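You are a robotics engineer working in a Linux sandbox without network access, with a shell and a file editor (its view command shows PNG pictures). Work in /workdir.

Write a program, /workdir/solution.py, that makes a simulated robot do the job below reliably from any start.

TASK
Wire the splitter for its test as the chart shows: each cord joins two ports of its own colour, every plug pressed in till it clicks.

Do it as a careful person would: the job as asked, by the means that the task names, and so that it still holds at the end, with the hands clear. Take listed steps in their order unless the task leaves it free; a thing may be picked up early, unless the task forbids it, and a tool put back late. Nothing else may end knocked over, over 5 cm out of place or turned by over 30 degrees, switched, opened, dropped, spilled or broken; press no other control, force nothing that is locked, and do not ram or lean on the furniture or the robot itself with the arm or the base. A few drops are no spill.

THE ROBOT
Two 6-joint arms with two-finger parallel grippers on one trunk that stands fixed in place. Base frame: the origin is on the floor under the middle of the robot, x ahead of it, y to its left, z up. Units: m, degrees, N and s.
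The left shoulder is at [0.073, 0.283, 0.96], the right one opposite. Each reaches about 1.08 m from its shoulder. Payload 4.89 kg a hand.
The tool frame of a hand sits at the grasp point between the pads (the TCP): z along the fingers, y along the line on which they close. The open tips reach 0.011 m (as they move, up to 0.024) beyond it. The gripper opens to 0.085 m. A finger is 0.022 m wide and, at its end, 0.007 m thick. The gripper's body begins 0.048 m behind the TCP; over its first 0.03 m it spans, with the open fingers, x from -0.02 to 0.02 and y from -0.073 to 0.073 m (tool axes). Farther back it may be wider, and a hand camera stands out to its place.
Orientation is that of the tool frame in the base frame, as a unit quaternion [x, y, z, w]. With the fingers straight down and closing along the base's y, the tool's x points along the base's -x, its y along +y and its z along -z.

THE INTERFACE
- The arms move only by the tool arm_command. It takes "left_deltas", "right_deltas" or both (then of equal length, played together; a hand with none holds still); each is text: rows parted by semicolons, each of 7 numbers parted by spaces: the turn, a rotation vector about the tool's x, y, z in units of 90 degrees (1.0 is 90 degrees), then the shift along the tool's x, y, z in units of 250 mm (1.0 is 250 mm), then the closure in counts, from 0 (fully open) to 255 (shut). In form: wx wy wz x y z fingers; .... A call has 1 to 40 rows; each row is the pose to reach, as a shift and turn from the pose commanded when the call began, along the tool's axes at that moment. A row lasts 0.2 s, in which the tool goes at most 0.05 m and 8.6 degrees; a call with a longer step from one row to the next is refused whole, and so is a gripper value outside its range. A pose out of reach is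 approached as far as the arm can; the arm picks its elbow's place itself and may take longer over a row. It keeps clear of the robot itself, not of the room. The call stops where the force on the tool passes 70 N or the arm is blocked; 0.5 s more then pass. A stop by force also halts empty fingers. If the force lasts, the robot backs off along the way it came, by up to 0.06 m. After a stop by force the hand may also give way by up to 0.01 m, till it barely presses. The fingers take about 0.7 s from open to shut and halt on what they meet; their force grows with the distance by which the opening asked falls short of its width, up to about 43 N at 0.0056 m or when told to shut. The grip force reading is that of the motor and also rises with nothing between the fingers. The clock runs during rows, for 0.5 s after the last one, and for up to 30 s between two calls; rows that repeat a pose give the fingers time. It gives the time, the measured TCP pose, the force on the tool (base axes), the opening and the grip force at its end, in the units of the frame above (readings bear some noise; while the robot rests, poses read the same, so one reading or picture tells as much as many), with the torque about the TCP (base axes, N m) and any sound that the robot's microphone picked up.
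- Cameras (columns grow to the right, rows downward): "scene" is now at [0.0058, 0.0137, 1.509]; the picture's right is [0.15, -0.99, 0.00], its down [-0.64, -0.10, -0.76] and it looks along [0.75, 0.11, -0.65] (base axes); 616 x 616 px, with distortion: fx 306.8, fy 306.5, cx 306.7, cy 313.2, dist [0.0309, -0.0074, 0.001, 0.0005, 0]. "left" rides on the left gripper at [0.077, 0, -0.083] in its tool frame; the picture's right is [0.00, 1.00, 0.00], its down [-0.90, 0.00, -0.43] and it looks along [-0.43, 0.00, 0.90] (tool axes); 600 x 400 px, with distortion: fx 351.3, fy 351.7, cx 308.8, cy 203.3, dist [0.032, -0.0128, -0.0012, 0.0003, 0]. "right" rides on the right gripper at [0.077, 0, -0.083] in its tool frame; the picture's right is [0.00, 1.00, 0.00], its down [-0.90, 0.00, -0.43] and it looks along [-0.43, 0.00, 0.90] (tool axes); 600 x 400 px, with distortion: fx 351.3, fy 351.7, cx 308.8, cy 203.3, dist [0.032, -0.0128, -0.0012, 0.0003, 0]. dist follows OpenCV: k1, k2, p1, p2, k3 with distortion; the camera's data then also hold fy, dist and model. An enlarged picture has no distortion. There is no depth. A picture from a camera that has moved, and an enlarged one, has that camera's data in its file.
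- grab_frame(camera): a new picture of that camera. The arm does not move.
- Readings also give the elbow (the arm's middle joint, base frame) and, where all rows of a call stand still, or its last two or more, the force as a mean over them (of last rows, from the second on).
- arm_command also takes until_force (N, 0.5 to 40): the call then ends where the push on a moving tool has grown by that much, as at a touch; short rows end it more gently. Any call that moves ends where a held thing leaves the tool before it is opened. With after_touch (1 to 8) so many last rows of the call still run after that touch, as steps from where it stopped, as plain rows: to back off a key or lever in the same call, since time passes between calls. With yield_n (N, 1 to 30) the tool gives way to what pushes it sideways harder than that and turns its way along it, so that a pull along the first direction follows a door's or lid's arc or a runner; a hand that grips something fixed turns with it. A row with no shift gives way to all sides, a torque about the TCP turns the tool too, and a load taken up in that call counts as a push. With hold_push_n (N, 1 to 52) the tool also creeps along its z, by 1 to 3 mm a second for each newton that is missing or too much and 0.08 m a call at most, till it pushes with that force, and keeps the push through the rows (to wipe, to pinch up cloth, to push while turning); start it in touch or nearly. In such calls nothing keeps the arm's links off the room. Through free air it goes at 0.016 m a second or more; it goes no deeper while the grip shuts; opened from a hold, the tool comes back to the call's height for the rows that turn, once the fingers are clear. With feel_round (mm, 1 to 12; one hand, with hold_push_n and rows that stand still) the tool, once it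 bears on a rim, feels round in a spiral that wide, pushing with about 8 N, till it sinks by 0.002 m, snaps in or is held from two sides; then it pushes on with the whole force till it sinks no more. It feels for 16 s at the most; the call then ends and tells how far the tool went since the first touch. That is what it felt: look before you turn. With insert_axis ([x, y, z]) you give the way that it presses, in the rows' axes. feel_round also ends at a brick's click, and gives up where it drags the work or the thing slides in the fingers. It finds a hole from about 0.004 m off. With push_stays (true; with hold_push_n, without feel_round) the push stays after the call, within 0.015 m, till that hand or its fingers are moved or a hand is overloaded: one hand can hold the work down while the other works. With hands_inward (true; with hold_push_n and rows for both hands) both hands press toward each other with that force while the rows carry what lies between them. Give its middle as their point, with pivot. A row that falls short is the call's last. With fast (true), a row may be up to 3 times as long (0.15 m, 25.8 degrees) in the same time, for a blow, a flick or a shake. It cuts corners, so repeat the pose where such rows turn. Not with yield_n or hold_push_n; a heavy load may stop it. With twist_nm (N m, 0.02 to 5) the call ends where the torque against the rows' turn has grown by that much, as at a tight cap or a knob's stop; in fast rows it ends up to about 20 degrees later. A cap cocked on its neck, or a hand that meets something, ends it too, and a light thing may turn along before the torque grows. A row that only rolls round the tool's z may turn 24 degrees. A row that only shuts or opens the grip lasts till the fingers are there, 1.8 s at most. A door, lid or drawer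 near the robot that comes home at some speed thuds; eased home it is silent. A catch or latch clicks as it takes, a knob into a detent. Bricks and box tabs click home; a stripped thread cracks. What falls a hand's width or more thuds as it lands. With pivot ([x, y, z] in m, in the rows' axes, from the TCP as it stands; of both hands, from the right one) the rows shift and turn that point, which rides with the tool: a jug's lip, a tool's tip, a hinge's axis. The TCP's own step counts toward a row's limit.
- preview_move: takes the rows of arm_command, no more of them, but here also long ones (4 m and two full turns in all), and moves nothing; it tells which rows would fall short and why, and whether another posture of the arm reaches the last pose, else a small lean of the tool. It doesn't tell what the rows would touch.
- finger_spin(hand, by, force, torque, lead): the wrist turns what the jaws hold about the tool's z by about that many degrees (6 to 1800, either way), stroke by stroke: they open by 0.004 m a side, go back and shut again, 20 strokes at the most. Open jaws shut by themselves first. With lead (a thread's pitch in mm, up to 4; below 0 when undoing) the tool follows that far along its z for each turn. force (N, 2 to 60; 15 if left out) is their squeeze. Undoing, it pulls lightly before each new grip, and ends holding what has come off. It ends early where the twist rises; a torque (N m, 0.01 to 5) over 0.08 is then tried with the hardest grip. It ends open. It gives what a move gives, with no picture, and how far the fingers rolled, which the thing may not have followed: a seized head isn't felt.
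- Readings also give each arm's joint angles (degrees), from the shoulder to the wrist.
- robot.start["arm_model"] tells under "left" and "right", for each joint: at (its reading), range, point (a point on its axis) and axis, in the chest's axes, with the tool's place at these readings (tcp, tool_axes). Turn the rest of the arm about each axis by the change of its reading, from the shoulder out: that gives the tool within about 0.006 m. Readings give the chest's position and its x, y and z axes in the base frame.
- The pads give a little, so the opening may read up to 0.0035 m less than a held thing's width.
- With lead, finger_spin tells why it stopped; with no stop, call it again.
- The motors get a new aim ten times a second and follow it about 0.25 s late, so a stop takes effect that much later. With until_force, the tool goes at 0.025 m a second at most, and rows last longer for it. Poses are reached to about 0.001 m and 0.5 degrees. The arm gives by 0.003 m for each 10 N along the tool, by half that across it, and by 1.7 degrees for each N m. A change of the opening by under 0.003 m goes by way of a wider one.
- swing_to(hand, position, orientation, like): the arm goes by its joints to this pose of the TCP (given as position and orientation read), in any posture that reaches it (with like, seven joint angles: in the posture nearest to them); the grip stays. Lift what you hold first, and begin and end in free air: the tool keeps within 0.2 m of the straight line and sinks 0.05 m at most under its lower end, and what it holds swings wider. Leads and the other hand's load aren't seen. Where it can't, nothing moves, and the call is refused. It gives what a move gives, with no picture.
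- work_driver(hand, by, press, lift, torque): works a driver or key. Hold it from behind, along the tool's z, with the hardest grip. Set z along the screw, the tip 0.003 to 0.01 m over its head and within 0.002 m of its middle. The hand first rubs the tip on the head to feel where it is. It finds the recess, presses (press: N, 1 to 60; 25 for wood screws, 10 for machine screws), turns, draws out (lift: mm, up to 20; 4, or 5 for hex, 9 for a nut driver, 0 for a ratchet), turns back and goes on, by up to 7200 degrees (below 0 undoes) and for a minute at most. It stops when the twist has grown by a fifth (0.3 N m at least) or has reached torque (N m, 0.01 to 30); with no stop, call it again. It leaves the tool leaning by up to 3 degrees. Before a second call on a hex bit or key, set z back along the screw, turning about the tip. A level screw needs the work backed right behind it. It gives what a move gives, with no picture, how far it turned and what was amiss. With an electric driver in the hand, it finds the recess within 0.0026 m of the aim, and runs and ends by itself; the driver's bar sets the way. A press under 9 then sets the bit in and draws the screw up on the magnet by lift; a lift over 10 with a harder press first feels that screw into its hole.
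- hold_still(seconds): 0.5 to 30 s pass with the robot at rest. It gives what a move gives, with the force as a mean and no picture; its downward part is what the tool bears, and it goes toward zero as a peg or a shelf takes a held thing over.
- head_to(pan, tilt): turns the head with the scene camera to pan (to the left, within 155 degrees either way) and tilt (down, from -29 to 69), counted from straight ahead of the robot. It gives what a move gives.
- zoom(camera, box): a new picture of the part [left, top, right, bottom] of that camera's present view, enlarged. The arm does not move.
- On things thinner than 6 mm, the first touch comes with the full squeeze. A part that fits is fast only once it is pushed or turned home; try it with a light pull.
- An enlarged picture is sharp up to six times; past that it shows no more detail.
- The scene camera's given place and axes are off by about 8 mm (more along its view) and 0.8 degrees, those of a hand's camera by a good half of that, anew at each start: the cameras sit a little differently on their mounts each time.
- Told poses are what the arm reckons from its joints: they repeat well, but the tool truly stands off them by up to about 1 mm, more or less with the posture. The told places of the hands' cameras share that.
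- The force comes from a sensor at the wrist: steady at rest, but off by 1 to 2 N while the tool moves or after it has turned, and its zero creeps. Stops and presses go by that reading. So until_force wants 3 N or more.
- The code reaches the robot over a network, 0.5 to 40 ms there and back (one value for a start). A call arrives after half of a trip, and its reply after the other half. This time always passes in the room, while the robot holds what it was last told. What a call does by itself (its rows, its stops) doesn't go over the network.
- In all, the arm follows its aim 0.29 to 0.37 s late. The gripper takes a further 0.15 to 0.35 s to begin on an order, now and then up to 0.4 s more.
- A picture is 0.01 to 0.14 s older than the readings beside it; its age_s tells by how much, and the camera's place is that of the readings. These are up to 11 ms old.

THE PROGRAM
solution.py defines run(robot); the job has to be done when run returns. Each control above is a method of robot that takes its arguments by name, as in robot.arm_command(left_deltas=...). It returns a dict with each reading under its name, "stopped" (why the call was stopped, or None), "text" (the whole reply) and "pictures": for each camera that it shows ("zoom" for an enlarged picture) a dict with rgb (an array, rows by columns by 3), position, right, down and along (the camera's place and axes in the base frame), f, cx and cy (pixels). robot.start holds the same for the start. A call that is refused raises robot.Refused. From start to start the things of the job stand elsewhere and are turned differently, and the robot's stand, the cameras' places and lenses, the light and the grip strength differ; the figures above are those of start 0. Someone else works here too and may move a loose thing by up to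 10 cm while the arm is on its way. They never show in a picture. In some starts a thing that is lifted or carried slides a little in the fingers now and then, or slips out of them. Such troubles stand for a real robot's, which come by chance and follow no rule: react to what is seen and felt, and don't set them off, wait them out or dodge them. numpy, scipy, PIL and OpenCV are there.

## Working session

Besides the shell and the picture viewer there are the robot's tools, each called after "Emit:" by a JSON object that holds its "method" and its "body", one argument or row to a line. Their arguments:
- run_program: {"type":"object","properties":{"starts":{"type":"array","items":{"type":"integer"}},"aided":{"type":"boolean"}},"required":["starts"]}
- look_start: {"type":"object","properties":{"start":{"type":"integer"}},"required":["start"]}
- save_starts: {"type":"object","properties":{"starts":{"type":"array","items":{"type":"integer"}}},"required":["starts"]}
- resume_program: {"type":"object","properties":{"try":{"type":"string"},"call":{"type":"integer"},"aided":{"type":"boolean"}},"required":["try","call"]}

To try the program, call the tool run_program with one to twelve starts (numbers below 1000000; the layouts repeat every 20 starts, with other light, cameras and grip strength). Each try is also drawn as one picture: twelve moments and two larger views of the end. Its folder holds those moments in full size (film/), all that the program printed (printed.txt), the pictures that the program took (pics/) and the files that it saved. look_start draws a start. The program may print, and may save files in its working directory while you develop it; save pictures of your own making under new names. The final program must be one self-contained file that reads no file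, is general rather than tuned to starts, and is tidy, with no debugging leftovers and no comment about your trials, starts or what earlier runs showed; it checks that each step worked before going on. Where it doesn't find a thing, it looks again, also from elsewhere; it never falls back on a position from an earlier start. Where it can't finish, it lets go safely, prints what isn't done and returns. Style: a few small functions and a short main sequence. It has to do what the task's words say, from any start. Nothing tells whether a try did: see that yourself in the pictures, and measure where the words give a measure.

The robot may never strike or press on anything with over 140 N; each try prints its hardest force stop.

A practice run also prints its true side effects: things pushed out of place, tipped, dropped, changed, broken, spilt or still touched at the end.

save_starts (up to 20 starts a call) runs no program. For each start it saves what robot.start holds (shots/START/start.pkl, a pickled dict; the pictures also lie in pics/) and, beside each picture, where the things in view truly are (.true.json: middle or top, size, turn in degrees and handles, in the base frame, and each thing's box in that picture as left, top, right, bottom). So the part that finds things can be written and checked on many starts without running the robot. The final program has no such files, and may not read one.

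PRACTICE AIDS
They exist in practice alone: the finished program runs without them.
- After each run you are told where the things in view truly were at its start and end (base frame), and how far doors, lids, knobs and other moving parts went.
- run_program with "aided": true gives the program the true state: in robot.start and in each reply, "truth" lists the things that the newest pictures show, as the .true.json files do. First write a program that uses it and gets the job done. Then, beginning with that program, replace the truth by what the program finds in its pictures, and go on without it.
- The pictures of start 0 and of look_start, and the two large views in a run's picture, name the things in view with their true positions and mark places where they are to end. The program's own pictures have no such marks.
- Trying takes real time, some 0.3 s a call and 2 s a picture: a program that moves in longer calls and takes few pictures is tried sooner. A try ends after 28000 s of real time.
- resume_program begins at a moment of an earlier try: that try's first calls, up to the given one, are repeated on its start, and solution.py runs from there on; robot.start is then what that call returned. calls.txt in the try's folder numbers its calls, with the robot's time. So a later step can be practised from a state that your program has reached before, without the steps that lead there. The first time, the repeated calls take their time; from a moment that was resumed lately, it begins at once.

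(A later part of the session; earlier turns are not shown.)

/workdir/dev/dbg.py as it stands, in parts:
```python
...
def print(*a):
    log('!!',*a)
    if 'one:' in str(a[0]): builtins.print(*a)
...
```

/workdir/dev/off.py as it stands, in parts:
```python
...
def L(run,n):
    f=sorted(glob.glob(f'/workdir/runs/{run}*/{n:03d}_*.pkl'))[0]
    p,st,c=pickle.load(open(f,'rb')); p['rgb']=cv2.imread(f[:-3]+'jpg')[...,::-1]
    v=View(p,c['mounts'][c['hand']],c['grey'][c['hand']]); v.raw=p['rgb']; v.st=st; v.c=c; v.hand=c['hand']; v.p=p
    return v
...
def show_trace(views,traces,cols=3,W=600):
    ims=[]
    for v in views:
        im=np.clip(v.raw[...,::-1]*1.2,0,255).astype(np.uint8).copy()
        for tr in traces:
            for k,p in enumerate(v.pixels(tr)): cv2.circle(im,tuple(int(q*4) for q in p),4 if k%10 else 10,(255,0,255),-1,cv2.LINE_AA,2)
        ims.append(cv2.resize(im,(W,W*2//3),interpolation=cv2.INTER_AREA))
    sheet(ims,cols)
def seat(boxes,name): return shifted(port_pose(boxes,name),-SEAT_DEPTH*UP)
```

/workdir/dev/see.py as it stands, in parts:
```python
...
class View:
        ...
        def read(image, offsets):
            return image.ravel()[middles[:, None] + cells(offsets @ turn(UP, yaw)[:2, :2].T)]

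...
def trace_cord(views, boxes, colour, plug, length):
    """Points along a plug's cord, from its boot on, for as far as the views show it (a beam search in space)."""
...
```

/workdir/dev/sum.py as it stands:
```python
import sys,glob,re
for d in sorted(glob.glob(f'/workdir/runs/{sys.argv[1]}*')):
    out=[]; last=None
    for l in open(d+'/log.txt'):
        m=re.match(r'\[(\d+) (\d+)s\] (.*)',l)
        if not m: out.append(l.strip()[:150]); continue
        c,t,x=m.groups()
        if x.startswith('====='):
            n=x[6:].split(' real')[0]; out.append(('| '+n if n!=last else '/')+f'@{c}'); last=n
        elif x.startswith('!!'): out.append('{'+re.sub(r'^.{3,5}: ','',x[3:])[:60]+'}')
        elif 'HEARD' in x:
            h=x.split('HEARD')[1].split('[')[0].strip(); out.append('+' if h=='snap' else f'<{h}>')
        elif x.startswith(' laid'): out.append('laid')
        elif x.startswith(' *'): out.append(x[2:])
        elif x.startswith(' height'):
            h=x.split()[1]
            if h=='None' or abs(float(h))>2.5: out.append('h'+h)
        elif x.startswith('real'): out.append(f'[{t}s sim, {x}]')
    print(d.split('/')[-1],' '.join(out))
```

Emit:
{"method": "run_program", "body": {
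  "starts": [21,23,25,26,27,28,30,31,32,33,36,38]
}}

```text
start 21: the program ran to its end; ended at 1114 s after 660 calls; force stops 0; side effects: none; picture: runs/021_start21/film.png
truly, at the start (base frame, m): yellow test cord middle [0.63, 0.299, 0.742]; yellow test plug middle [0.632, 0.171, 0.745], turned 100.0 degrees; yellow test plug middle [0.668, 0.177, 0.745], turned 92.0 degrees; yellow test cord middle [0.704, 0.303, 0.742]; yellow test plug middle [0.697, 0.175, 0.745], turned 96.0 degrees; yellow test plug middle [0.733, 0.178, 0.745], turned 88.0 degrees; blue test cord middle [0.774, -0.187, 0.742]; blue test plug middle [0.769, -0.059, 0.745], turned 85.0 degrees; blue test plug middle [0.804, -0.063, 0.745], turned 77.0 degrees; orange test cord middle [0.604, -0.059, 0.741]; orange test plug middle [0.639, 0.064, 0.745], turned -18.0 degrees; orange test plug middle [0.672, 0.05, 0.745], turned -11.0 degrees; green test cord middle [0.677, -0.201, 0.742]; green test plug middle [0.656, -0.075, 0.745], turned 92.0 degrees; green test plug middle [0.692, -0.074, 0.745], turned 84.0 degrees; brown test cord middle [0.789, 0.179, 0.742]
truly, at the end (base frame, m): yellow test cord middle [0.849, 0.158, 0.796]; yellow test plug middle [0.867, 0.102, 0.813], turned 93.0 degrees; yellow test plug middle [0.882, 0.182, 0.813], turned -87.0 degrees; yellow test cord middle [0.886, 0.167, 0.796]; yellow test plug middle [0.93, 0.184, 0.813], turned -87.0 degrees; yellow test plug middle [0.915, 0.105, 0.813], turned -87.0 degrees; blue test cord middle [0.889, -0.085, 0.806]; blue test plug middle [0.917, -0.109, 0.813], turned -90.0 degrees; blue test plug middle [0.919, 0.027, 0.813], turned -87.0 degrees; orange test cord middle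 [0.878, -0.103, 0.801]; orange test plug middle [0.917, -0.155, 0.813], turned -90.0 degrees; orange test plug middle [0.921, -0.019, 0.813], turned -87.0 degrees; green test cord middle [0.837, -0.059, 0.796]; green test plug middle [0.871, 0.024, 0.813], turned 93.0 degrees; green test plug middle [0.869, -0.109, 0.813], turned -90.0 degrees; brown test cord middle [0.857, -0.091, 0.805]
Done: all twelve plugs are seated.

start 23: the program ran to its end; ended at 1203 s after 721 calls; force stops 0; side effects: none; picture: runs/021_start23/film.png
truly, at the start (base frame, m): yellow test cord middle [0.73, 0.124, 0.742]; yellow test plug middle [0.739, 0.007, 0.745], turned 71.0 degrees; yellow test plug middle [0.774, 0.002, 0.745], turned 90.0 degrees; yellow test cord middle [0.617, 0.145, 0.742]; yellow test plug middle [0.662, 0.025, 0.745], turned 174.0 degrees; yellow test plug middle [0.693, 0.042, 0.745], turned -170.0 degrees; blue test cord middle [0.801, -0.22, 0.742]; blue test plug middle [0.766, -0.096, 0.745], turned 98.0 degrees; blue test plug middle [0.802, -0.091, 0.745], turned 91.0 degrees; orange test cord middle [0.659, -0.182, 0.742]; orange test plug middle [0.636, -0.056, 0.745], turned 93.0 degrees; orange test plug middle [0.672, -0.055, 0.745], turned 85.0 degrees; green test cord middle [0.712, -0.236, 0.742]; green test plug middle [0.702, -0.109, 0.745], turned 87.0 degrees; green test plug middle [0.738, -0.111, 0.745], turned 80.0 degrees; brown test cord middle [0.777, 0.259, 0.742]
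truly, at the end (base frame, m): yellow test cord middle [0.872, 0.174, 0.802]; yellow test plug middle [0.917, 0.179, 0.813], turned -102.0 degrees; yellow test plug middle [0.917, 0.099, 0.813], turned 90.0 degrees; yellow test cord middle [0.83, 0.18, 0.796]; yellow test plug middle [0.87, 0.189, 0.813], turned -102.0 degrees; yellow test plug middle [0.869, 0.099, 0.813], turned 90.0 degrees; blue test cord middle [0.895, -0.088, 0.804]; blue test plug middle [0.937, -0.114, 0.813], turned -102.0 degrees; blue test plug middle [0.917, 0.021, 0.813], turned -90.0 degrees; orange test cord middle [0.892, -0.102, 0.805]; orange test plug middle [0.917, -0.025, 0.813], turned 90.0 degrees; orange test plug middle [0.927, -0.159, 0.813], turned -102.0 degrees; green test cord middle [0.867, -0.072, 0.816]; green test plug middle [0.869, 0.021, 0.813], turned 90.0 degrees; green test plug middle [0.89, -0.103, 0.813], turned -102.0 degrees; brown test cord middle [0.878, -0.035, 0.816]
Done: all twelve plugs are seated.

start 25: the program ran to its end; ended at 1211 s after 707 calls; force stops 0; side effects: none; picture: runs/021_start25/film.png
truly, at the start (base frame, m): yellow test cord middle [0.692, 0.156, 0.743]; yellow test plug middle [0.63, 0.043, 0.745], turned 105.0 degrees; yellow test plug middle [0.664, 0.031, 0.745], turned 110.0 degrees; yellow test cord middle [0.72, 0.209, 0.744]; yellow test plug middle [0.706, 0.087, 0.745], turned -90.0 degrees; yellow test plug middle [0.742, 0.078, 0.745], turned 176.0 degrees; blue test cord middle [0.78, -0.23, 0.742]; blue test plug middle [0.771, -0.102, 0.745], turned 87.0 degrees; blue test plug middle [0.807, -0.104, 0.745], turned 79.0 degrees; orange test cord middle [0.593, -0.23, 0.738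]; orange test plug middle [0.638, -0.111, 0.745], turned -55.0 degrees; orange test plug middle [0.669, -0.128, 0.745], turned -113.0 degrees; green test cord middle [0.668, -0.164, 0.742]; green test plug middle [0.654, -0.037, 0.745], turned 108.0 degrees; green test plug middle [0.69, -0.038, 0.745], turned 83.0 degrees; brown test cord middle [0.814, 0.107, 0.742]
truly, at the end (base frame, m): yellow test cord middle [0.818, 0.173, 0.798]; yellow test plug middle [0.856, 0.182, 0.813], turned -86.0 degrees; yellow test plug middle [0.873, 0.098, 0.813], turned 93.0 degrees; yellow test cord middle [0.87, 0.135, 0.806]; yellow test plug middle [0.904, 0.185, 0.813], turned -86.0 degrees; yellow test plug middle [0.921, 0.1, 0.813], turned 93.0 degrees; blue test cord middle [0.856, -0.068, 0.797]; blue test plug middle [0.914, -0.103, 0.814], turned -108.0 degrees; blue test plug middle [0.925, 0.022, 0.813], turned -87.0 degrees; orange test cord middle [0.885, -0.104, 0.81]; orange test plug middle [0.9, -0.147, 0.813], turned -108.0 degrees; orange test plug middle [0.927, -0.023, 0.813], turned -87.0 degrees; green test cord middle [0.84, -0.068, 0.799]; green test plug middle [0.877, 0.02, 0.813], turned 93.0 degrees; green test plug middle [0.868, -0.088, 0.813], turned -108.0 degrees; brown test cord middle [0.859, -0.029, 0.808]
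Done: all twelve plugs are seated.

start 26: the program ran to its end; ended at 1150 s after 668 calls; force stops 0; side effects: none; picture: runs/021_start26/film.png
truly, at the start (base frame, m): yellow test cord middle [0.606, 0.087, 0.741]; yellow test plug middle [0.635, -0.037, 0.745], turned -179.0 degrees; yellow test plug middle [0.669, -0.024, 0.745], turned -169.0 degrees; yellow test cord middle [0.733, 0.045, 0.742]; yellow test plug middle [0.707, -0.08, 0.745], turned 88.0 degrees; yellow test plug middle [0.743, -0.082, 0.745], turned 79.0 degrees; blue test cord middle [0.754, -0.306, 0.743]; blue test plug middle [0.779, -0.178, 0.745], turned -106.0 degrees; blue test plug middle [0.811, -0.194, 0.745], turned 112.0 degrees; orange test cord middle [0.669, -0.331, 0.742]; orange test plug middle [0.637, -0.207, 0.745], turned 96.0 degrees; orange test plug middle [0.672, -0.203, 0.745], turned 91.0 degrees; green test cord middle [0.745, -0.286, 0.743]; green test plug middle [0.706, -0.164, 0.745], turned 11.0 degrees; green test plug middle [0.743, -0.156, 0.745], turned 80.0 degrees; brown test cord middle [0.74, 0.147, 0.743]
truly, at the end (base frame, m): yellow test cord middle [0.825, 0.074, 0.796]; yellow test plug middle [0.866, 0.085, 0.813], turned -99.0 degrees; yellow test plug middle [0.869, -0.001, 0.813], turned 90.0 degrees; yellow test cord middle [0.881, 0.087, 0.814]; yellow test plug middle [0.917, -0.001, 0.813], turned 90.0 degrees; yellow test plug middle [0.914, 0.078, 0.813], turned -99.0 degrees; blue test cord middle [0.897, -0.186, 0.803]; blue test plug middle [0.945, -0.212, 0.813], turned -101.0 degrees; blue test plug middle [0.917, -0.079, 0.813], turned -90.0 degrees; orange test cord middle [0.879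, -0.224, 0.804]; orange test plug middle [0.936, -0.258, 0.813], turned -101.0 degrees; orange test plug middle [0.917, -0.125, 0.813], turned 90.0 degrees; green test cord middle [0.858, -0.155, 0.8]; green test plug middle [0.869, -0.079, 0.813], turned 90.0 degrees; green test plug middle [0.897, -0.203, 0.813], turned -101.0 degrees; brown test cord middle [0.875, -0.153, 0.812]
Done: all twelve plugs are seated.

start 27: the program ran to its end; ended at 1344 s after 783 calls; force stops 0; side effects: none; picture: runs/021_start27/film.png
truly, at the start (base frame, m): yellow test cord middle [0.67, 0.189, 0.742]; yellow test plug middle [0.634, 0.067, 0.745], turned 82.0 degrees; yellow test plug middle [0.669, 0.062, 0.745], turned 74.0 degrees; yellow test cord middle [0.734, 0.052, 0.742]; yellow test plug middle [0.681, -0.066, 0.745], turned 72.0 degrees; yellow test plug middle [0.716, -0.074, 0.745], turned 81.0 degrees; blue test cord middle [0.825, -0.282, 0.742]; blue test plug middle [0.772, -0.165, 0.745], turned 107.0 degrees; blue test plug middle [0.807, -0.155, 0.745], turned 99.0 degrees; orange test cord middle [0.657, -0.285, 0.742]; orange test plug middle [0.629, -0.159, 0.745], turned 97.0 degrees; orange test plug middle [0.664, -0.159, 0.745], turned 127.0 degrees; green test cord middle [0.688, -0.306, 0.743]; green test plug middle [0.699, -0.179, 0.745], turned -171.0 degrees; green test plug middle [0.733, -0.185, 0.745], turned 145.0 degrees; brown test cord middle [0.786, 0.145, 0.743]
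truly, at the end (base frame, m): yellow test cord middle [0.869, 0.064, 0.798]; yellow test plug middle [0.916, -0.005, 0.813], turned 89.0 degrees; yellow test plug middle [0.91, 0.086, 0.813], turned -80.0 degrees; yellow test cord middle [0.827, 0.081, 0.8]; yellow test plug middle [0.863, 0.078, 0.813], turned -80.0 degrees; yellow test plug middle [0.868, -0.004, 0.813], turned 89.0 degrees; blue test cord middle [0.891, -0.197, 0.799]; blue test plug middle [0.942, -0.209, 0.813], turned -85.0 degrees; blue test plug middle [0.914, -0.083, 0.813], turned 89.0 degrees; orange test cord middle [0.893, -0.218, 0.798]; orange test plug middle [0.913, -0.129, 0.813], turned 89.0 degrees; orange test plug middle [0.946, -0.255, 0.813], turned -85.0 degrees; green test cord middle [0.874, -0.194, 0.808]; green test plug middle [0.894, -0.213, 0.813], turned -85.0 degrees; green test plug middle [0.866, -0.082, 0.813], turned -91.0 degrees; brown test cord middle [0.866, -0.198, 0.796]
Done: all twelve plugs are seated.

start 28: the program ran to its end; ended at 1175 s after 674 calls; force stops 0; side effects: none; picture: runs/021_start28/film.png
truly, at the start (base frame, m): yellow test cord middle [0.725, 0.13, 0.744]; yellow test plug middle [0.69, 0.009, 0.745], turned 71.0 degrees; yellow test plug middle [0.725, 0.004, 0.745], turned 67.0 degrees; yellow test cord middle [0.651, 0.288, 0.742]; yellow test plug middle [0.704, 0.172, 0.745], turned 121.0 degrees; yellow test plug middle [0.735, 0.192, 0.745], turned 125.0 degrees; blue test cord middle [0.806, -0.166, 0.742]; blue test plug middle [0.78, -0.041, 0.745], turned 94.0 degrees; blue test plug middle [0.816, -0.039, 0.745], turned 86.0 degrees; orange test cord middle [0.688, -0.212, 0.742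]; orange test plug middle [0.627, -0.099, 0.745], turned 111.0 degrees; orange test plug middle [0.661, -0.087, 0.745], turned 103.0 degrees; green test cord middle [0.753, -0.223, 0.742]; green test plug middle [0.716, -0.101, 0.745], turned 99.0 degrees; green test plug middle [0.751, -0.095, 0.745], turned 92.0 degrees; brown test cord middle [0.802, 0.187, 0.742]
truly, at the end (base frame, m): yellow test cord middle [0.887, 0.147, 0.808]; yellow test plug middle [0.905, 0.189, 0.813], turned -85.0 degrees; yellow test plug middle [0.929, 0.095, 0.813], turned -93.0 degrees; yellow test cord middle [0.833, 0.15, 0.796]; yellow test plug middle [0.881, 0.098, 0.813], turned 87.0 degrees; yellow test plug middle [0.857, 0.185, 0.813], turned -85.0 degrees; blue test cord middle [0.889, -0.088, 0.808]; blue test plug middle [0.913, -0.114, 0.813], turned -93.0 degrees; blue test plug middle [0.925, 0.017, 0.813], turned -93.0 degrees; orange test cord middle [0.859, -0.124, 0.806]; orange test plug middle [0.923, -0.029, 0.813], turned -93.0 degrees; orange test plug middle [0.911, -0.16, 0.813], turned -93.0 degrees; green test cord middle [0.825, -0.073, 0.797]; green test plug middle [0.865, -0.112, 0.813], turned -93.0 degrees; green test plug middle [0.877, 0.02, 0.813], turned 87.0 degrees; brown test cord middle [0.859, -0.052, 0.807]
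Done: all twelve plugs are seated.

start 30: the program ran to its end; ended at 1793 s after 1015 calls; force stops 0; side effects: rig splitter was pushed out of place; picture: runs/021_start30/film.png
truly, at the start (base frame, m): yellow test cord middle [0.62, 0.099, 0.742]; yellow test plug middle [0.616, -0.029, 0.745], turned 97.0 degrees; yellow test plug middle [0.651, -0.025, 0.745], turned 89.0 degrees; yellow test cord middle [0.76, 0.119, 0.743]; yellow test plug middle [0.695, 0.008, 0.745], turned 53.0 degrees; yellow test plug middle [0.729, -0.005, 0.745], turned 98.0 degrees; blue test cord middle [0.869, -0.279, 0.742]; blue test plug middle [0.778, -0.188, 0.745], turned 129.0 degrees; blue test plug middle [0.807, -0.167, 0.745], turned 125.0 degrees; orange test cord middle [0.607, -0.218, 0.742]; orange test plug middle [0.619, -0.09, 0.745], turned 29.0 degrees; orange test plug middle [0.654, -0.098, 0.745], turned 18.0 degrees; green test cord middle [0.756, -0.155, 0.742]; green test plug middle [0.772, -0.035, 0.745], turned 92.0 degrees; green test plug middle [0.808, -0.035, 0.745], turned 84.0 degrees; brown test cord middle [0.787, 0.163, 0.743]
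truly, at the end (base frame, m): yellow test cord middle [0.893, 0.096, 0.805]; yellow test plug middle [0.899, 0.13, 0.813], turned -89.0 degrees; yellow test plug middle [0.952, 0.03, 0.814], turned -95.0 degrees; yellow test cord middle [0.791, 0.104, 0.772]; yellow test plug middle [0.706, 0.027, 0.745], turned -123.0 degrees; yellow test plug middle [0.726, 0.019, 0.745], turned 139.0 degrees; blue test cord middle [0.888, -0.107, 0.817]; blue test plug middle [0.945, -0.042, 0.842], turned 85.0 degrees; blue test plug middle [0.927, -0.145, 0.814], turned -102.0 degrees; orange test cord middle [0.841, -0.145, 0.782]; orange test plug middle [0.918, -0.19, 0.813], turned -102.0 degrees; orange test plug middle [0.746, -0.144, 0.747], turned 52.0 degrees; green test cord middle [0.737, 0.107, 0.751]; green test plug middle [0.726, 0.168, 0.745], turned -44.0 degrees; green test plug middle [0.669, 0.124, 0.747], turned 30.0 degrees; brown test cord middle [0.829, -0.027, 0.793]
Not done: no plug is seated in IN A, IN B, OUT 1, OUT 3, OUT 4, CH 3, 1550.

start 31: the program ran to its end; ended at 1253 s after 715 calls; force stops 0; side effects: none; picture: runs/021_start31/film.png
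truly, at the start (base frame, m): yellow test cord middle [0.68, 0.3, 0.742]; yellow test plug middle [0.631, 0.182, 0.745], turned 74.0 degrees; yellow test plug middle [0.666, 0.173, 0.745], turned 72.0 degrees; yellow test cord middle [0.69, 0.156, 0.742]; yellow test plug middle [0.666, 0.028, 0.745], turned 98.0 degrees; yellow test plug middle [0.701, 0.037, 0.745], turned 112.0 degrees; blue test cord middle [0.793, -0.251, 0.742]; blue test plug middle [0.769, -0.125, 0.745], turned 93.0 degrees; blue test plug middle [0.805, -0.123, 0.745], turned 85.0 degrees; orange test cord middle [0.634, -0.191, 0.742]; orange test plug middle [0.62, -0.063, 0.745], turned 89.0 degrees; orange test plug middle [0.656, -0.064, 0.745], turned 81.0 degrees; green test cord middle [0.7, -0.154, 0.742]; green test plug middle [0.7, -0.026, 0.745], turned 83.0 degrees; green test plug middle [0.735, -0.031, 0.745], turned 75.0 degrees; brown test cord middle [0.802, 0.201, 0.742]
truly, at the end (base frame, m): yellow test cord middle [0.843, 0.172, 0.798]; yellow test plug middle [0.904, 0.18, 0.813], turned -80.0 degrees; yellow test plug middle [0.869, 0.099, 0.813], turned 90.0 degrees; yellow test cord middle [0.887, 0.178, 0.805]; yellow test plug middle [0.952, 0.188, 0.813], turned -80.0 degrees; yellow test plug middle [0.917, 0.099, 0.813], turned 90.0 degrees; blue test cord middle [0.86, -0.069, 0.805]; blue test plug middle [0.908, -0.097, 0.813], turned -85.0 degrees; blue test plug middle [0.917, 0.021, 0.813], turned 90.0 degrees; orange test cord middle [0.88, -0.101, 0.803]; orange test plug middle [0.912, -0.143, 0.813], turned -85.0 degrees; orange test plug middle [0.917, -0.025, 0.813], turned -90.0 degrees; green test cord middle [0.837, -0.081, 0.813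]; green test plug middle [0.869, 0.021, 0.813], turned 90.0 degrees; green test plug middle [0.86, -0.101, 0.813], turned -85.0 degrees; brown test cord middle [0.82, -0.075, 0.795]
Done: all twelve plugs are seated.

start 32: the program ran to its end; ended at 1332 s after 736 calls; force stops 0; side effects: none; picture: runs/021_start32/film.png
truly, at the start (base frame, m): yellow test cord middle [0.645, 0.17, 0.742]; yellow test plug middle [0.625, 0.044, 0.745], turned 90.0 degrees; yellow test plug middle [0.661, 0.043, 0.745], turned 82.0 degrees; yellow test cord middle [0.817, 0.134, 0.742]; yellow test plug middle [0.761, 0.018, 0.745], turned 71.0 degrees; yellow test plug middle [0.796, 0.008, 0.745], turned 67.0 degrees; blue test cord middle [0.772, -0.197, 0.742]; blue test plug middle [0.77, -0.069, 0.745], turned 82.0 degrees; blue test plug middle [0.806, -0.074, 0.745], turned 77.0 degrees; orange test cord middle [0.691, -0.307, 0.743]; orange test plug middle [0.679, -0.182, 0.745], turned 53.0 degrees; orange test plug middle [0.715, -0.179, 0.745], turned 99.0 degrees; green test cord middle [0.717, -0.221, 0.742]; green test plug middle [0.706, -0.094, 0.745], turned 87.0 degrees; green test plug middle [0.742, -0.096, 0.745], turned 82.0 degrees; brown test cord middle [0.794, 0.24, 0.742]
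truly, at the end (base frame, m): yellow test cord middle [0.896, 0.161, 0.799]; yellow test plug middle [0.933, 0.177, 0.813], turned -95.0 degrees; yellow test plug middle [0.917, 0.099, 0.813], turned -90.0 degrees; yellow test cord middle [0.872, 0.15, 0.793]; yellow test plug middle [0.886, 0.181, 0.813], turned -95.0 degrees; yellow test plug middle [0.869, 0.099, 0.813], turned 90.0 degrees; blue test cord middle [0.883, -0.079, 0.807]; blue test plug middle [0.91, -0.095, 0.813], turned -88.0 degrees; blue test plug middle [0.917, 0.021, 0.813], turned -90.0 degrees; orange test cord middle [0.884, -0.097, 0.806]; orange test plug middle [0.912, -0.141, 0.813], turned -88.0 degrees; orange test plug middle [0.917, -0.025, 0.813], turned -90.0 degrees; green test cord middle [0.832, -0.056, 0.796]; green test plug middle [0.869, 0.021, 0.813], turned 90.0 degrees; green test plug middle [0.862, -0.097, 0.813], turned -89.0 degrees; brown test cord middle [0.839, -0.054, 0.797]
Done: all twelve plugs are seated.

start 33: the program ran to its end; ended at 1058 s after 640 calls; force stops 0; side effects: none; picture: runs/021_start33/film.png
truly, at the start (base frame, m): yellow test cord middle [0.718, 0.035, 0.742]; yellow test plug middle [0.725, -0.093, 0.745], turned 96.0 degrees; yellow test plug middle [0.76, -0.086, 0.745], turned 102.0 degrees; yellow test cord middle [0.678, 0.11, 0.743]; yellow test plug middle [0.661, -0.016, 0.745], turned 103.0 degrees; yellow test plug middle [0.694, -0.017, 0.745], turned -88.0 degrees; blue test cord middle [0.82, -0.303, 0.742]; blue test plug middle [0.772, -0.185, 0.745], turned 105.0 degrees; blue test plug middle [0.807, -0.176, 0.745], turned 97.0 degrees; orange test cord middle [0.645, -0.275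, 0.742]; orange test plug middle [0.637, -0.147, 0.745], turned 86.0 degrees; orange test plug middle [0.673, -0.15, 0.745], turned 78.0 degrees; green test cord middle [0.715, -0.354, 0.742]; green test plug middle [0.698, -0.227, 0.745], turned 90.0 degrees; green test plug middle [0.734, -0.227, 0.745], turned 83.0 degrees; brown test cord middle [0.798, 0.107, 0.742]
truly, at the end (base frame, m): yellow test cord middle [0.838, 0.033, 0.8]; yellow test plug middle [0.863, 0.073, 0.813], turned -89.0 degrees; yellow test plug middle [0.869, -0.001, 0.813], turned -90.0 degrees; yellow test cord middle [0.866, 0.041, 0.804]; yellow test plug middle [0.917, -0.001, 0.813], turned -90.0 degrees; yellow test plug middle [0.911, 0.074, 0.813], turned -89.0 degrees; blue test cord middle [0.894, -0.178, 0.801]; blue test plug middle [0.93, -0.198, 0.813], turned -82.0 degrees; blue test plug middle [0.917, -0.079, 0.813], turned -90.0 degrees; orange test cord middle [0.893, -0.207, 0.8]; orange test plug middle [0.936, -0.244, 0.813], turned -82.0 degrees; orange test plug middle [0.917, -0.125, 0.813], turned -90.0 degrees; green test cord middle [0.862, -0.183, 0.808]; green test plug middle [0.883, -0.205, 0.813], turned -82.0 degrees; green test plug middle [0.869, -0.079, 0.813], turned -90.0 degrees; brown test cord middle [0.853, -0.168, 0.796]
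Done: all twelve plugs are seated.

start 36: the program ran to its end; ended at 1178 s after 709 calls; force stops 0; side effects: none; picture: runs/021_start36/film.png
truly, at the start (base frame, m): yellow test cord middle [0.653, 0.131, 0.742]; yellow test plug middle [0.631, 0.006, 0.745], turned 36.0 degrees; yellow test plug middle [0.667, 0.003, 0.745], turned 32.0 degrees; yellow test cord middle [0.684, 0.181, 0.742]; yellow test plug middle [0.706, 0.057, 0.745], turned -89.0 degrees; yellow test plug middle [0.738, 0.065, 0.745], turned 103.0 degrees; blue test cord middle [0.751, -0.131, 0.742]; blue test plug middle [0.743, -0.009, 0.745], turned -109.0 degrees; blue test plug middle [0.78, 0.0, 0.745], turned 85.0 degrees; orange test cord middle [0.66, -0.244, 0.742]; orange test plug middle [0.641, -0.117, 0.745], turned 90.0 degrees; orange test plug middle [0.677, -0.117, 0.745], turned 85.0 degrees; green test cord middle [0.718, -0.209, 0.743]; green test plug middle [0.71, -0.08, 0.745], turned 70.0 degrees; green test plug middle [0.747, -0.084, 0.745], turned 110.0 degrees; brown test cord middle [0.802, 0.222, 0.742]
truly, at the end (base frame, m): yellow test cord middle [0.881, 0.154, 0.808]; yellow test plug middle [0.908, 0.191, 0.813], turned -86.0 degrees; yellow test plug middle [0.917, 0.099, 0.813], turned -90.0 degrees; yellow test cord middle [0.833, 0.153, 0.795]; yellow test plug middle [0.869, 0.099, 0.813], turned 90.0 degrees; yellow test plug middle [0.86, 0.188, 0.813], turned -86.0 degrees; blue test cord middle [0.856, -0.076, 0.801]; blue test plug middle [0.917, 0.021, 0.813], turned -90.0 degrees; blue test plug middle [0.91, -0.117, 0.813], turned -91.0 degrees; orange test cord middle [0.879, -0.113, 0.801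]; orange test plug middle [0.909, -0.163, 0.813], turned -91.0 degrees; orange test plug middle [0.917, -0.025, 0.813], turned -90.0 degrees; green test cord middle [0.853, -0.083, 0.807]; green test plug middle [0.862, -0.116, 0.813], turned -91.0 degrees; green test plug middle [0.869, 0.021, 0.813], turned -90.0 degrees; brown test cord middle [0.837, -0.06, 0.796]
Done: all twelve plugs are seated.

start 38: the program ran to its end; ended at 1167 s after 679 calls; force stops 0; side effects: none; picture: runs/021_start38/film.png
truly, at the start (base frame, m): yellow test cord middle [0.611, 0.349, 0.742]; yellow test plug middle [0.624, 0.221, 0.745], turned 152.0 degrees; yellow test plug middle [0.659, 0.23, 0.745], turned 151.0 degrees; yellow test cord middle [0.786, 0.181, 0.742]; yellow test plug middle [0.721, 0.071, 0.745], turned 69.0 degrees; yellow test plug middle [0.754, 0.057, 0.745], turned 65.0 degrees; blue test cord middle [0.747, -0.192, 0.742]; blue test plug middle [0.782, -0.069, 0.745], turned 68.0 degrees; blue test plug middle [0.815, -0.083, 0.745], turned 58.0 degrees; orange test cord middle [0.682, -0.061, 0.743]; orange test plug middle [0.639, 0.058, 0.745], turned 109.0 degrees; orange test plug middle [0.674, 0.065, 0.745], turned 112.0 degrees; green test cord middle [0.673, -0.16, 0.742]; green test plug middle [0.659, -0.032, 0.745], turned 91.0 degrees; green test plug middle [0.695, -0.033, 0.745], turned 81.0 degrees; brown test cord middle [0.782, 0.257, 0.743]
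truly, at the end (base frame, m): yellow test cord middle [0.889, 0.218, 0.801]; yellow test plug middle [0.925, 0.237, 0.813], turned -90.0 degrees; yellow test plug middle [0.908, 0.148, 0.813], turned -91.0 degrees; yellow test cord middle [0.855, 0.207, 0.791]; yellow test plug middle [0.877, 0.237, 0.813], turned -90.0 degrees; yellow test plug middle [0.86, 0.149, 0.813], turned -91.0 degrees; blue test cord middle [0.895, -0.033, 0.801]; blue test plug middle [0.943, -0.06, 0.813], turned -88.0 degrees; blue test plug middle [0.906, 0.07, 0.813], turned -91.0 degrees; orange test cord middle [0.889, -0.07, 0.8]; orange test plug middle [0.905, 0.024, 0.813], turned 89.0 degrees; orange test plug middle [0.945, -0.106, 0.813], turned -88.0 degrees; green test cord middle [0.845, -0.025, 0.803]; green test plug middle [0.895, -0.062, 0.813], turned -88.0 degrees; green test plug middle [0.858, 0.071, 0.813], turned 89.0 degrees; brown test cord middle [0.842, -0.032, 0.802]
Done: all twelve plugs are seated.
```

```bash
cd /workdir; cp dev/job.py dev/job_v5.py; python3 dev/sum.py 021 | cut -c1-2200
```

```text
021_start21 | 1310@34 + | IN A@79 rear l + | CH 1@156 + | OUT 1@201 rear l + | CH 2@251 + | OUT 2@296 rear l + | CH 4@346 + | OUT 4@391 + | CH 3@432 nomouth + | OUT 3@477 rear l + | 1550@527 + | IN B@572 rear r + {all twelve plugs are seated.} [1114s sim, real 1482]
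021_start23 | 1310@28 + | IN A@73 {the yellow plug can't be grasped where it lies} /@105 reloc w8.6 laid /@159 + | CH 1@221 + | OUT 1@266 w10.1 rear l + | CH 2@321 nomouth + | OUT 2@366 rear l + | CH 4@416 + | OUT 4@461 rear l + | CH 3@511 + | OUT 3@556 + | 1550@597 + | IN B@642 + {all twelve plugs are seated.} [1203s sim, real 1596]
021_start25 | 1310@28 high + | IN A@73 + | CH 1@135 + | OUT 1@180 rear l + | CH 2@230 high {the orange plug can't be grasped where it lies} /@241 {the orange plug can't be grasped where it lies} /@252 reloc w8.4 laid /@287 {the orange plug can't be grasped where it lies} /@298 box meter 0.95 (-18.0,15.0) -17.3 nomouth + | OUT 2@343 rear r + | CH 4@399 + | OUT 4@444 nomouth + | CH 3@485 + | OUT 3@530 rear l + | 1550@580 + | IN B@625 + {all twelve plugs are seated.} [1211s sim, real 1626]
021_start26 | 1310@28 + | IN A@73 + | CH 1@137 + | OUT 1@180 rear l + | CH 2@230 + | OUT 2@275 {the orange plug can't be grasped where it lies} /@286 reloc w2.3 laid /@319 + | CH 4@360 + | OUT 4@405 + | CH 3@446 + | OUT 3@491 rear l + | 1550@541 + | IN B@586 + {all twelve plugs are seated.} [1150s sim, real 1567]
021_start27 | 1310@34 + | IN A@79 rear l + | CH 1@152 + | OUT 1@195 {the blue plug can't be grasped where it lies} /@206 reloc w8.4 laid /@239 + | CH 2@280 nomouth + | OUT 2@325 {the orange plug can't be grasped where it lies} /@334 reloc w5.2 laid /@367 rear l + | CH 4@417 high nomouth {the brown plug isn't seen in the right hand} laid /@469 + | OUT 4@517 + | CH 3@558 + | OUT 3@603 rear l + | 1550@653 + | IN B@698 + h-2.6 {all twelve plugs are seated.} [1344s sim, real 1775]
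021_start28 | 1310@28 + | IN A@76 rear r + | CH 1@153 + | OUT 1@198 rear l + | CH 2@248 nomouth + | OUT 2@293 nomouth + | CH 4@346 + | OUT 4@391 rear l + | CH 3@441 + | OUT 3@486 + | 1550@527 {the yellow plug can't be grasped where it lies} /@544 + | IN B@595 + {all twelve plugs are seated.} [1175s sim, real 1626]
021_start30 | 1310@32 + | IN A@77 + | CH 1@139 high {the blue plug can't be grasped where it lies} /@148 {the blue plug can't be grasped where it lies} /@159 reloc w8.3 laid /@192 box meter 0.98 (-15.6,11.5) -12.8 + | OUT 1@240 + | CH 2@281 nomouth + | OUT 2@326 rear l + | CH 4@376 + h-2.6 | OUT 4@421 {the brown plug can't be grasped where it lies} /@432 reloc {something is in the way of the right hand} /@459 {the brown plug can't be grasped where it lies} /@470 reloc tr375  w2.1 <pop> laid box splitter 0.27 (60.9,-36.1) 17.9 box splitter 0.23 (69.0,-31.1) -0.1 hNone box splitter 0.25 (59.0,-19.1) 20.9 hNone /@533 {the brown plug isn't where it was seen} /@543 reloc tr315  w8.3 {the left hand has no way to its goal} /@579 {the brown plug isn't where it was seen} | CH 3@592 nomouth {something is in the way of the right hand} laid /@637 rear r nomouth {something is in the way of the right hand} laid /@691 {something is in the way of the right hand} laid /@734 rear l {something is in the way of the left hand} laid /@786 rear l nomouth {something is in the way of the left hand} laid /@840 rear l nomouth {something is in the way of the left hand} laid /@894 rear l nomouth {something is in the way of the left hand} laid | OUT 3@948 {the green plug can't be grasped where it lies} /@959 box splitter 0.17 (73.9,-43.1) 7.9 nomouth {the green plug didn't get into OUT 3} laid {the three boxes weren't found} {Not done: no plug is seated in IN A, IN B, OUT 1, OUT 3, OUT} [1793s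 sim, real 2328]
021_start31 | 1310@26 + | IN A@74 + | CH 1@136 + | OUT 1@181 {the blue plug can't be grasped where it lies} /@192 reloc w1.6 laid /@227 + | CH 2@268 + | OUT 2@313 {the orange plug can't be grasped where it lies} /@324 reloc w10.1 laid /@357 rear l + | CH 4@407 + | OUT 4@452 nomouth + | CH 3@493 + | OUT 3@538 rear l + | 1550@588 + | IN B@633 + {all twelve plugs are seated.} [1252s sim, real 1641]
021_start32 | 1310@31 + | IN A@76 rear r + | CH 1@147 + | OUT 1@192 rear l + | CH 2@242 nomouth + | OUT 2@287 rear l nomouth {the orange plug didn't get into OUT 2} laid /@366 box splitter 0.59 (-7.5,2.0) 0.0 nomouth box splitter 0.57 (-7.0,1.0) 0.0 + | CH 4@431 + | OUT 4@476 box splitter 0.59 (-8.0,0.0) 0.0 + | CH 3@517 + | OUT 3@562 rear l + | 1550@612 + | IN B@657 + {all twelve plugs are seated.} [1332s sim, real 1960]
021_start33 | 1310@28 high + | IN A@73 + | CH 1@137 + | OUT 1@180 rear l + | CH 2@230 nomouth + | OUT 2@275 rear l + | CH 4@325 + | OUT 4@370 + | CH 3@414 + | OUT 3@457 rear l + | 1550@507 + | IN B@552 rear r nomouth + {all twelve plugs are seated.} [1058s sim, real 1467]
021_start36 | 1310@32 + | IN A@77 rear r + | CH 1@148 + | OUT 1@193 + | CH 2@234 + | OUT 2@279 rear l nomouth + | CH 4@329 + | OUT 4@374 rear l nomouth + | CH 3@424 {the green plug can't be grasped where it lies} /@435 {the green plug can't be grasped where it lies} /@446 reloc w2.3 laid /@481 + | OUT 3@526 rear l + | 1550@576 + | IN B@621 rear r + {all twelve plugs are seated.} [1178s sim, real 1624]
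021_start38 | 1310@28 + | IN A@73 rear r + | CH 1@144 + | OUT 1@189 + | CH 2@230 nomouth + | OUT 2@275 {something is in the way of the left hand} /@288 reloc w10.1 laid /@321 rear l + | CH 4@371 high + | OUT 4@416 + | CH 3@457 + | OUT 3@502 + | 1550@543 + h-2.7 | IN B@588 rear r + h-2.6 {all twelve plugs are seated.} [1167s sim, real 1590]
```

View /workdir/runs/021_start30/film.png

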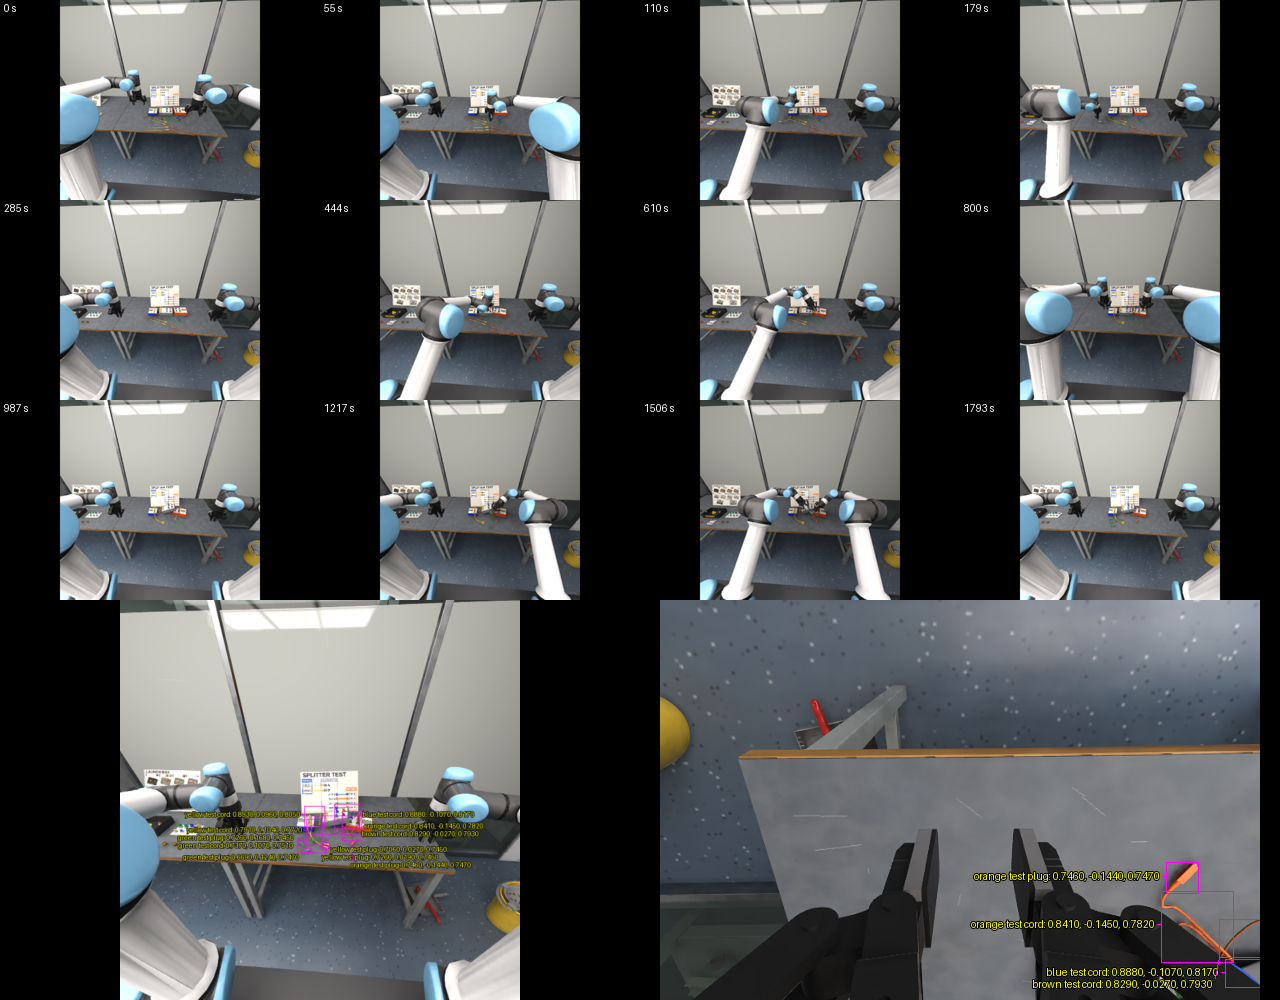

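```bash
cd /workdir; awk '/===== CH 4/,/===== CH 3/' runs/021_start30/log.txt | grep -v "height_in_port" | cut -c1-190 | head -75
```

```text
[376 642s] ===== CH 4 real 808
[379 646s]  plugs 126 ['(806.0,31.0,745.0)90', '(768.5,32.5,745.0)90']
[379 646s]  ours ['(806.0,31.0,745.0)', '(768.5,32.5,745.0)']
[379 646s]  grasp right 0 4.85 (768.5,14.5,766.5) z[ 0.  0. -1.]
[382 655s]   fit 127_CH4_study_plug_r 0.95 (-0.0,-0.1,0.1) [-0. -0. -2.] (768.6,15.5,744.2) z[0.04 1.   0.01] roll-4
[384 657s]   fit 128_CH4_study_plug_r 0.81 (-0.0,-0.1,0.0) [-0.  0.  0.] (769.3,15.7,742.9) z[0.02 1.   0.04] roll-3
[386 660s]   fit 129_CH4_study_plug_r 0.86 (0.0,0.0,-0.0) [ 0. -0.  0.] (769.2,15.6,743.0) z[0.02 1.   0.04] roll-2
[386 660s]   lifts {0.0: 0.0025, 0.028: 0.0025}
[389 666s]   shut 8.3
[390 668s]  picked r 0 0.0083 (0.3,0.0,23.2) z[-1.    0.   -0.04]
[390 668s]  plan giver (723.0,-37.6,911.5) z[-0.55  0.67 -0.49] plug (710.0,-22.2,900.0) z[0.68 0.68 0.26] x [ 0.51 -0.2  -0.84]
[394 675s]   fit 131_CH4_measure_hold_r 0.81 (-0.2,-1.3,0.2) [-1.  0.  0.] (711.2,-23.5,901.4) z[0.67 0.69 0.26] 
[394 675s]  hold right 0.0083 tool in plug (0.1,-21.9,0.8) z[ 0.01  1.   -0.03] (-10.9,11.1)
[397 680s]   shut 9.9
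[403 695s]  landed (740.0,110.0)
[407 701s]   fit 134_CH4_measure_hold_r 0.48 (-0.1,-0.4,0.5) [ 0. -1. -1.] (783.4,-180.2,901.1) z[-0.02  0.01  1.  ] 
[407 701s]  hold left 0.0099 tool in plug (-6.7,-0.1,39.6) z[ 0.48  0.   -0.88] (13.2,23.8)
[409 704s]   box meter 0.96 (-1.0,-0.2) -0.5
[412 708s]   mouth 136_CH4_aim_l (-0.0,0.4,0.0)
[414 710s]    cmd ['left_deltas'] stopped in row 3 (left hand): it sank and bears again, or is held from two sides; the commanded pose is now the measured one HEARD snap ['e the first touch:
[416 724s]   shut 9.9
[417 724s]    cmd ['left_deltas'] stopped in row 11 (left hand): the force on the tool changed by as much as was asked; the commanded pose now lies on the row's lin   
[417 727s]   press (-0.1,-0.1,-0.1) [-2.0, 0.1, 0.4]
[421 732s]  height -2.6 CH 4
[421 732s] ===== OUT 4 real 937
[424 735s]  plugs 139 ['(764.5,111.5,745.0)30']
[424 735s]  ours ['(764.5,111.5,745.0)']
[424 735s]  grasp right 0 4.85 (748.9,102.5,766.5) z[ 0.  0. -1.]
[427 740s]   fit 140_OUT4_study_plug_r 0.63 (0.4,0.1,0.2) [ 0. -0.  5.] (750.8,100.7,745.3) z[ 0.91  0.41 -0.01] roll7
[429 742s]   fit 141_OUT4_study_plug_r 0.42 (0.1,0.4,-0.4) [-0. -0.  1.] (749.3,100.4,748.9) z[0.91 0.41 0.  ] roll8
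[431 745s]   fit 142_OUT4_study_plug_r 0.67 (1.9,-2.9,-3.5) [-11.  -0.  21.] (745.0,100.9,746.4) z[0.92 0.35 0.18] roll28
[431 745s]   lifts {}
[431 745s] !! OUT 4: the brown plug can't be grasped where it lies
[432 751s] ===== OUT 4 real 956
[435 754s]  plugs 144 ['(764.5,111.5,745.0)30']
[435 754s]  ours ['(764.5,111.5,745.0)']
[435 754s]  grasp None
[435 754s]  *reloc
[456 781s]  survey 145 153
[456 781s]   trace 455 (852.3,-114.9,793.9)
[458 790s]    cmd ['right_deltas'] stopped in row 12 (right hand): the force on the tool changed by as much as was asked; the commanded pose now lies on the row's li   
[458 793s] !! OUT 4: something is in the way of the right hand
[459 797s] ===== OUT 4 real 997
[462 800s]  plugs 155 ['(764.5,111.5,745.0)30']
[462 800s]  ours ['(764.5,111.5,745.0)']
[462 800s]  grasp right 0 4.85 (748.9,102.5,766.5) z[ 0.  0. -1.]
[465 805s]   fit 156_OUT4_study_plug_r 0.60 (0.2,0.1,0.3) [ 0. -0.  6.] (750.4,101.0,745.3) z[ 0.91  0.41 -0.01] roll7
[467 807s]   fit 157_OUT4_study_plug_r 0.43 (0.1,0.3,-0.2) [ 0. -0.  0.] (749.4,100.8,748.0) z[ 0.91  0.41 -0.01] roll8
[469 810s]   fit 158_OUT4_study_plug_r 0.48 (0.0,0.2,-0.0) [ 0. -0.  0.] (749.3,100.6,748.6) z[ 0.91  0.42 -0.03] roll9
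[469 810s]   lifts {}
[469 810s] !! OUT 4: the brown plug can't be grasped where it lies
[470 817s] ===== OUT 4 real 1020
[473 819s]  plugs 160 ['(764.5,111.5,745.0)30']
[473 819s]  ours ['(764.5,111.5,745.0)']
[473 819s]  grasp None
[473 819s]  *reloc
[494 848s]  survey 161 169
[494 848s]  *tr375 
[497 860s]  *w2.1
[498 860s]    cmd ['right_deltas']  HEARD pop 
[503 874s]  laid (792.7,-138.2) ('OUT 4', 0.142)
[506 877s]  height -1.7 CH 2
[509 880s]  height -2.5 CH 4
[512 882s]  height 0.7 CH 1
[517 887s]  *box splitter 0.27 (60.9,-36.1) 17.9
[518 887s]  height 0.0 OUT 2
[523 893s]  *box splitter 0.23 (69.0,-31.1) -0.1
[524 893s]  height None OUT 1
[529 902s]  *box splitter 0.25 (59.0,-19.1) 20.9
[530 902s]  height None IN A
[533 906s]  height -2.0 1310
[533 906s] ===== OUT 4 real 1144
[539 910s]  plugs 187 ['(836.6,-137.2,745.0)168']
[539 910s]  ours ['(836.6,-137.2,745.0)']
[539 910s]  grasp right -8 5.78 (826.1,-138.4,766.4) z[ 0.03  0.14 -0.99]
```

```bash
cd /workdir; cat > /tmp/a.py <<'E'
exec(open('/workdir/dev/off.py').read())
V=[L('021_start30',n) for n in range(161,170)]
tr=trace_cord(V,V[0].c['boxes'],'brown',seat(V[0].c['boxes'],'CH 4'),.455)
print(len(tr)*5); print((tr[::5]*1e3).round().astype(int).tolist())
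show_trace(V[:9],[tr],3,600)
E
python3 /tmp/a.py
```

```text
375
[[870, -179, 838], [870, -163, 853], [877, -149, 871], [888, -129, 867], [896, -115, 849], [908, -95, 840], [916, -76, 830], [917, -77, 808], [906, -98, 801], [913, -118, 794], [933, -110, 802], [942, -97, 821], [938, -84, 841], [919, -75, 851], [918, -69, 828]]
```

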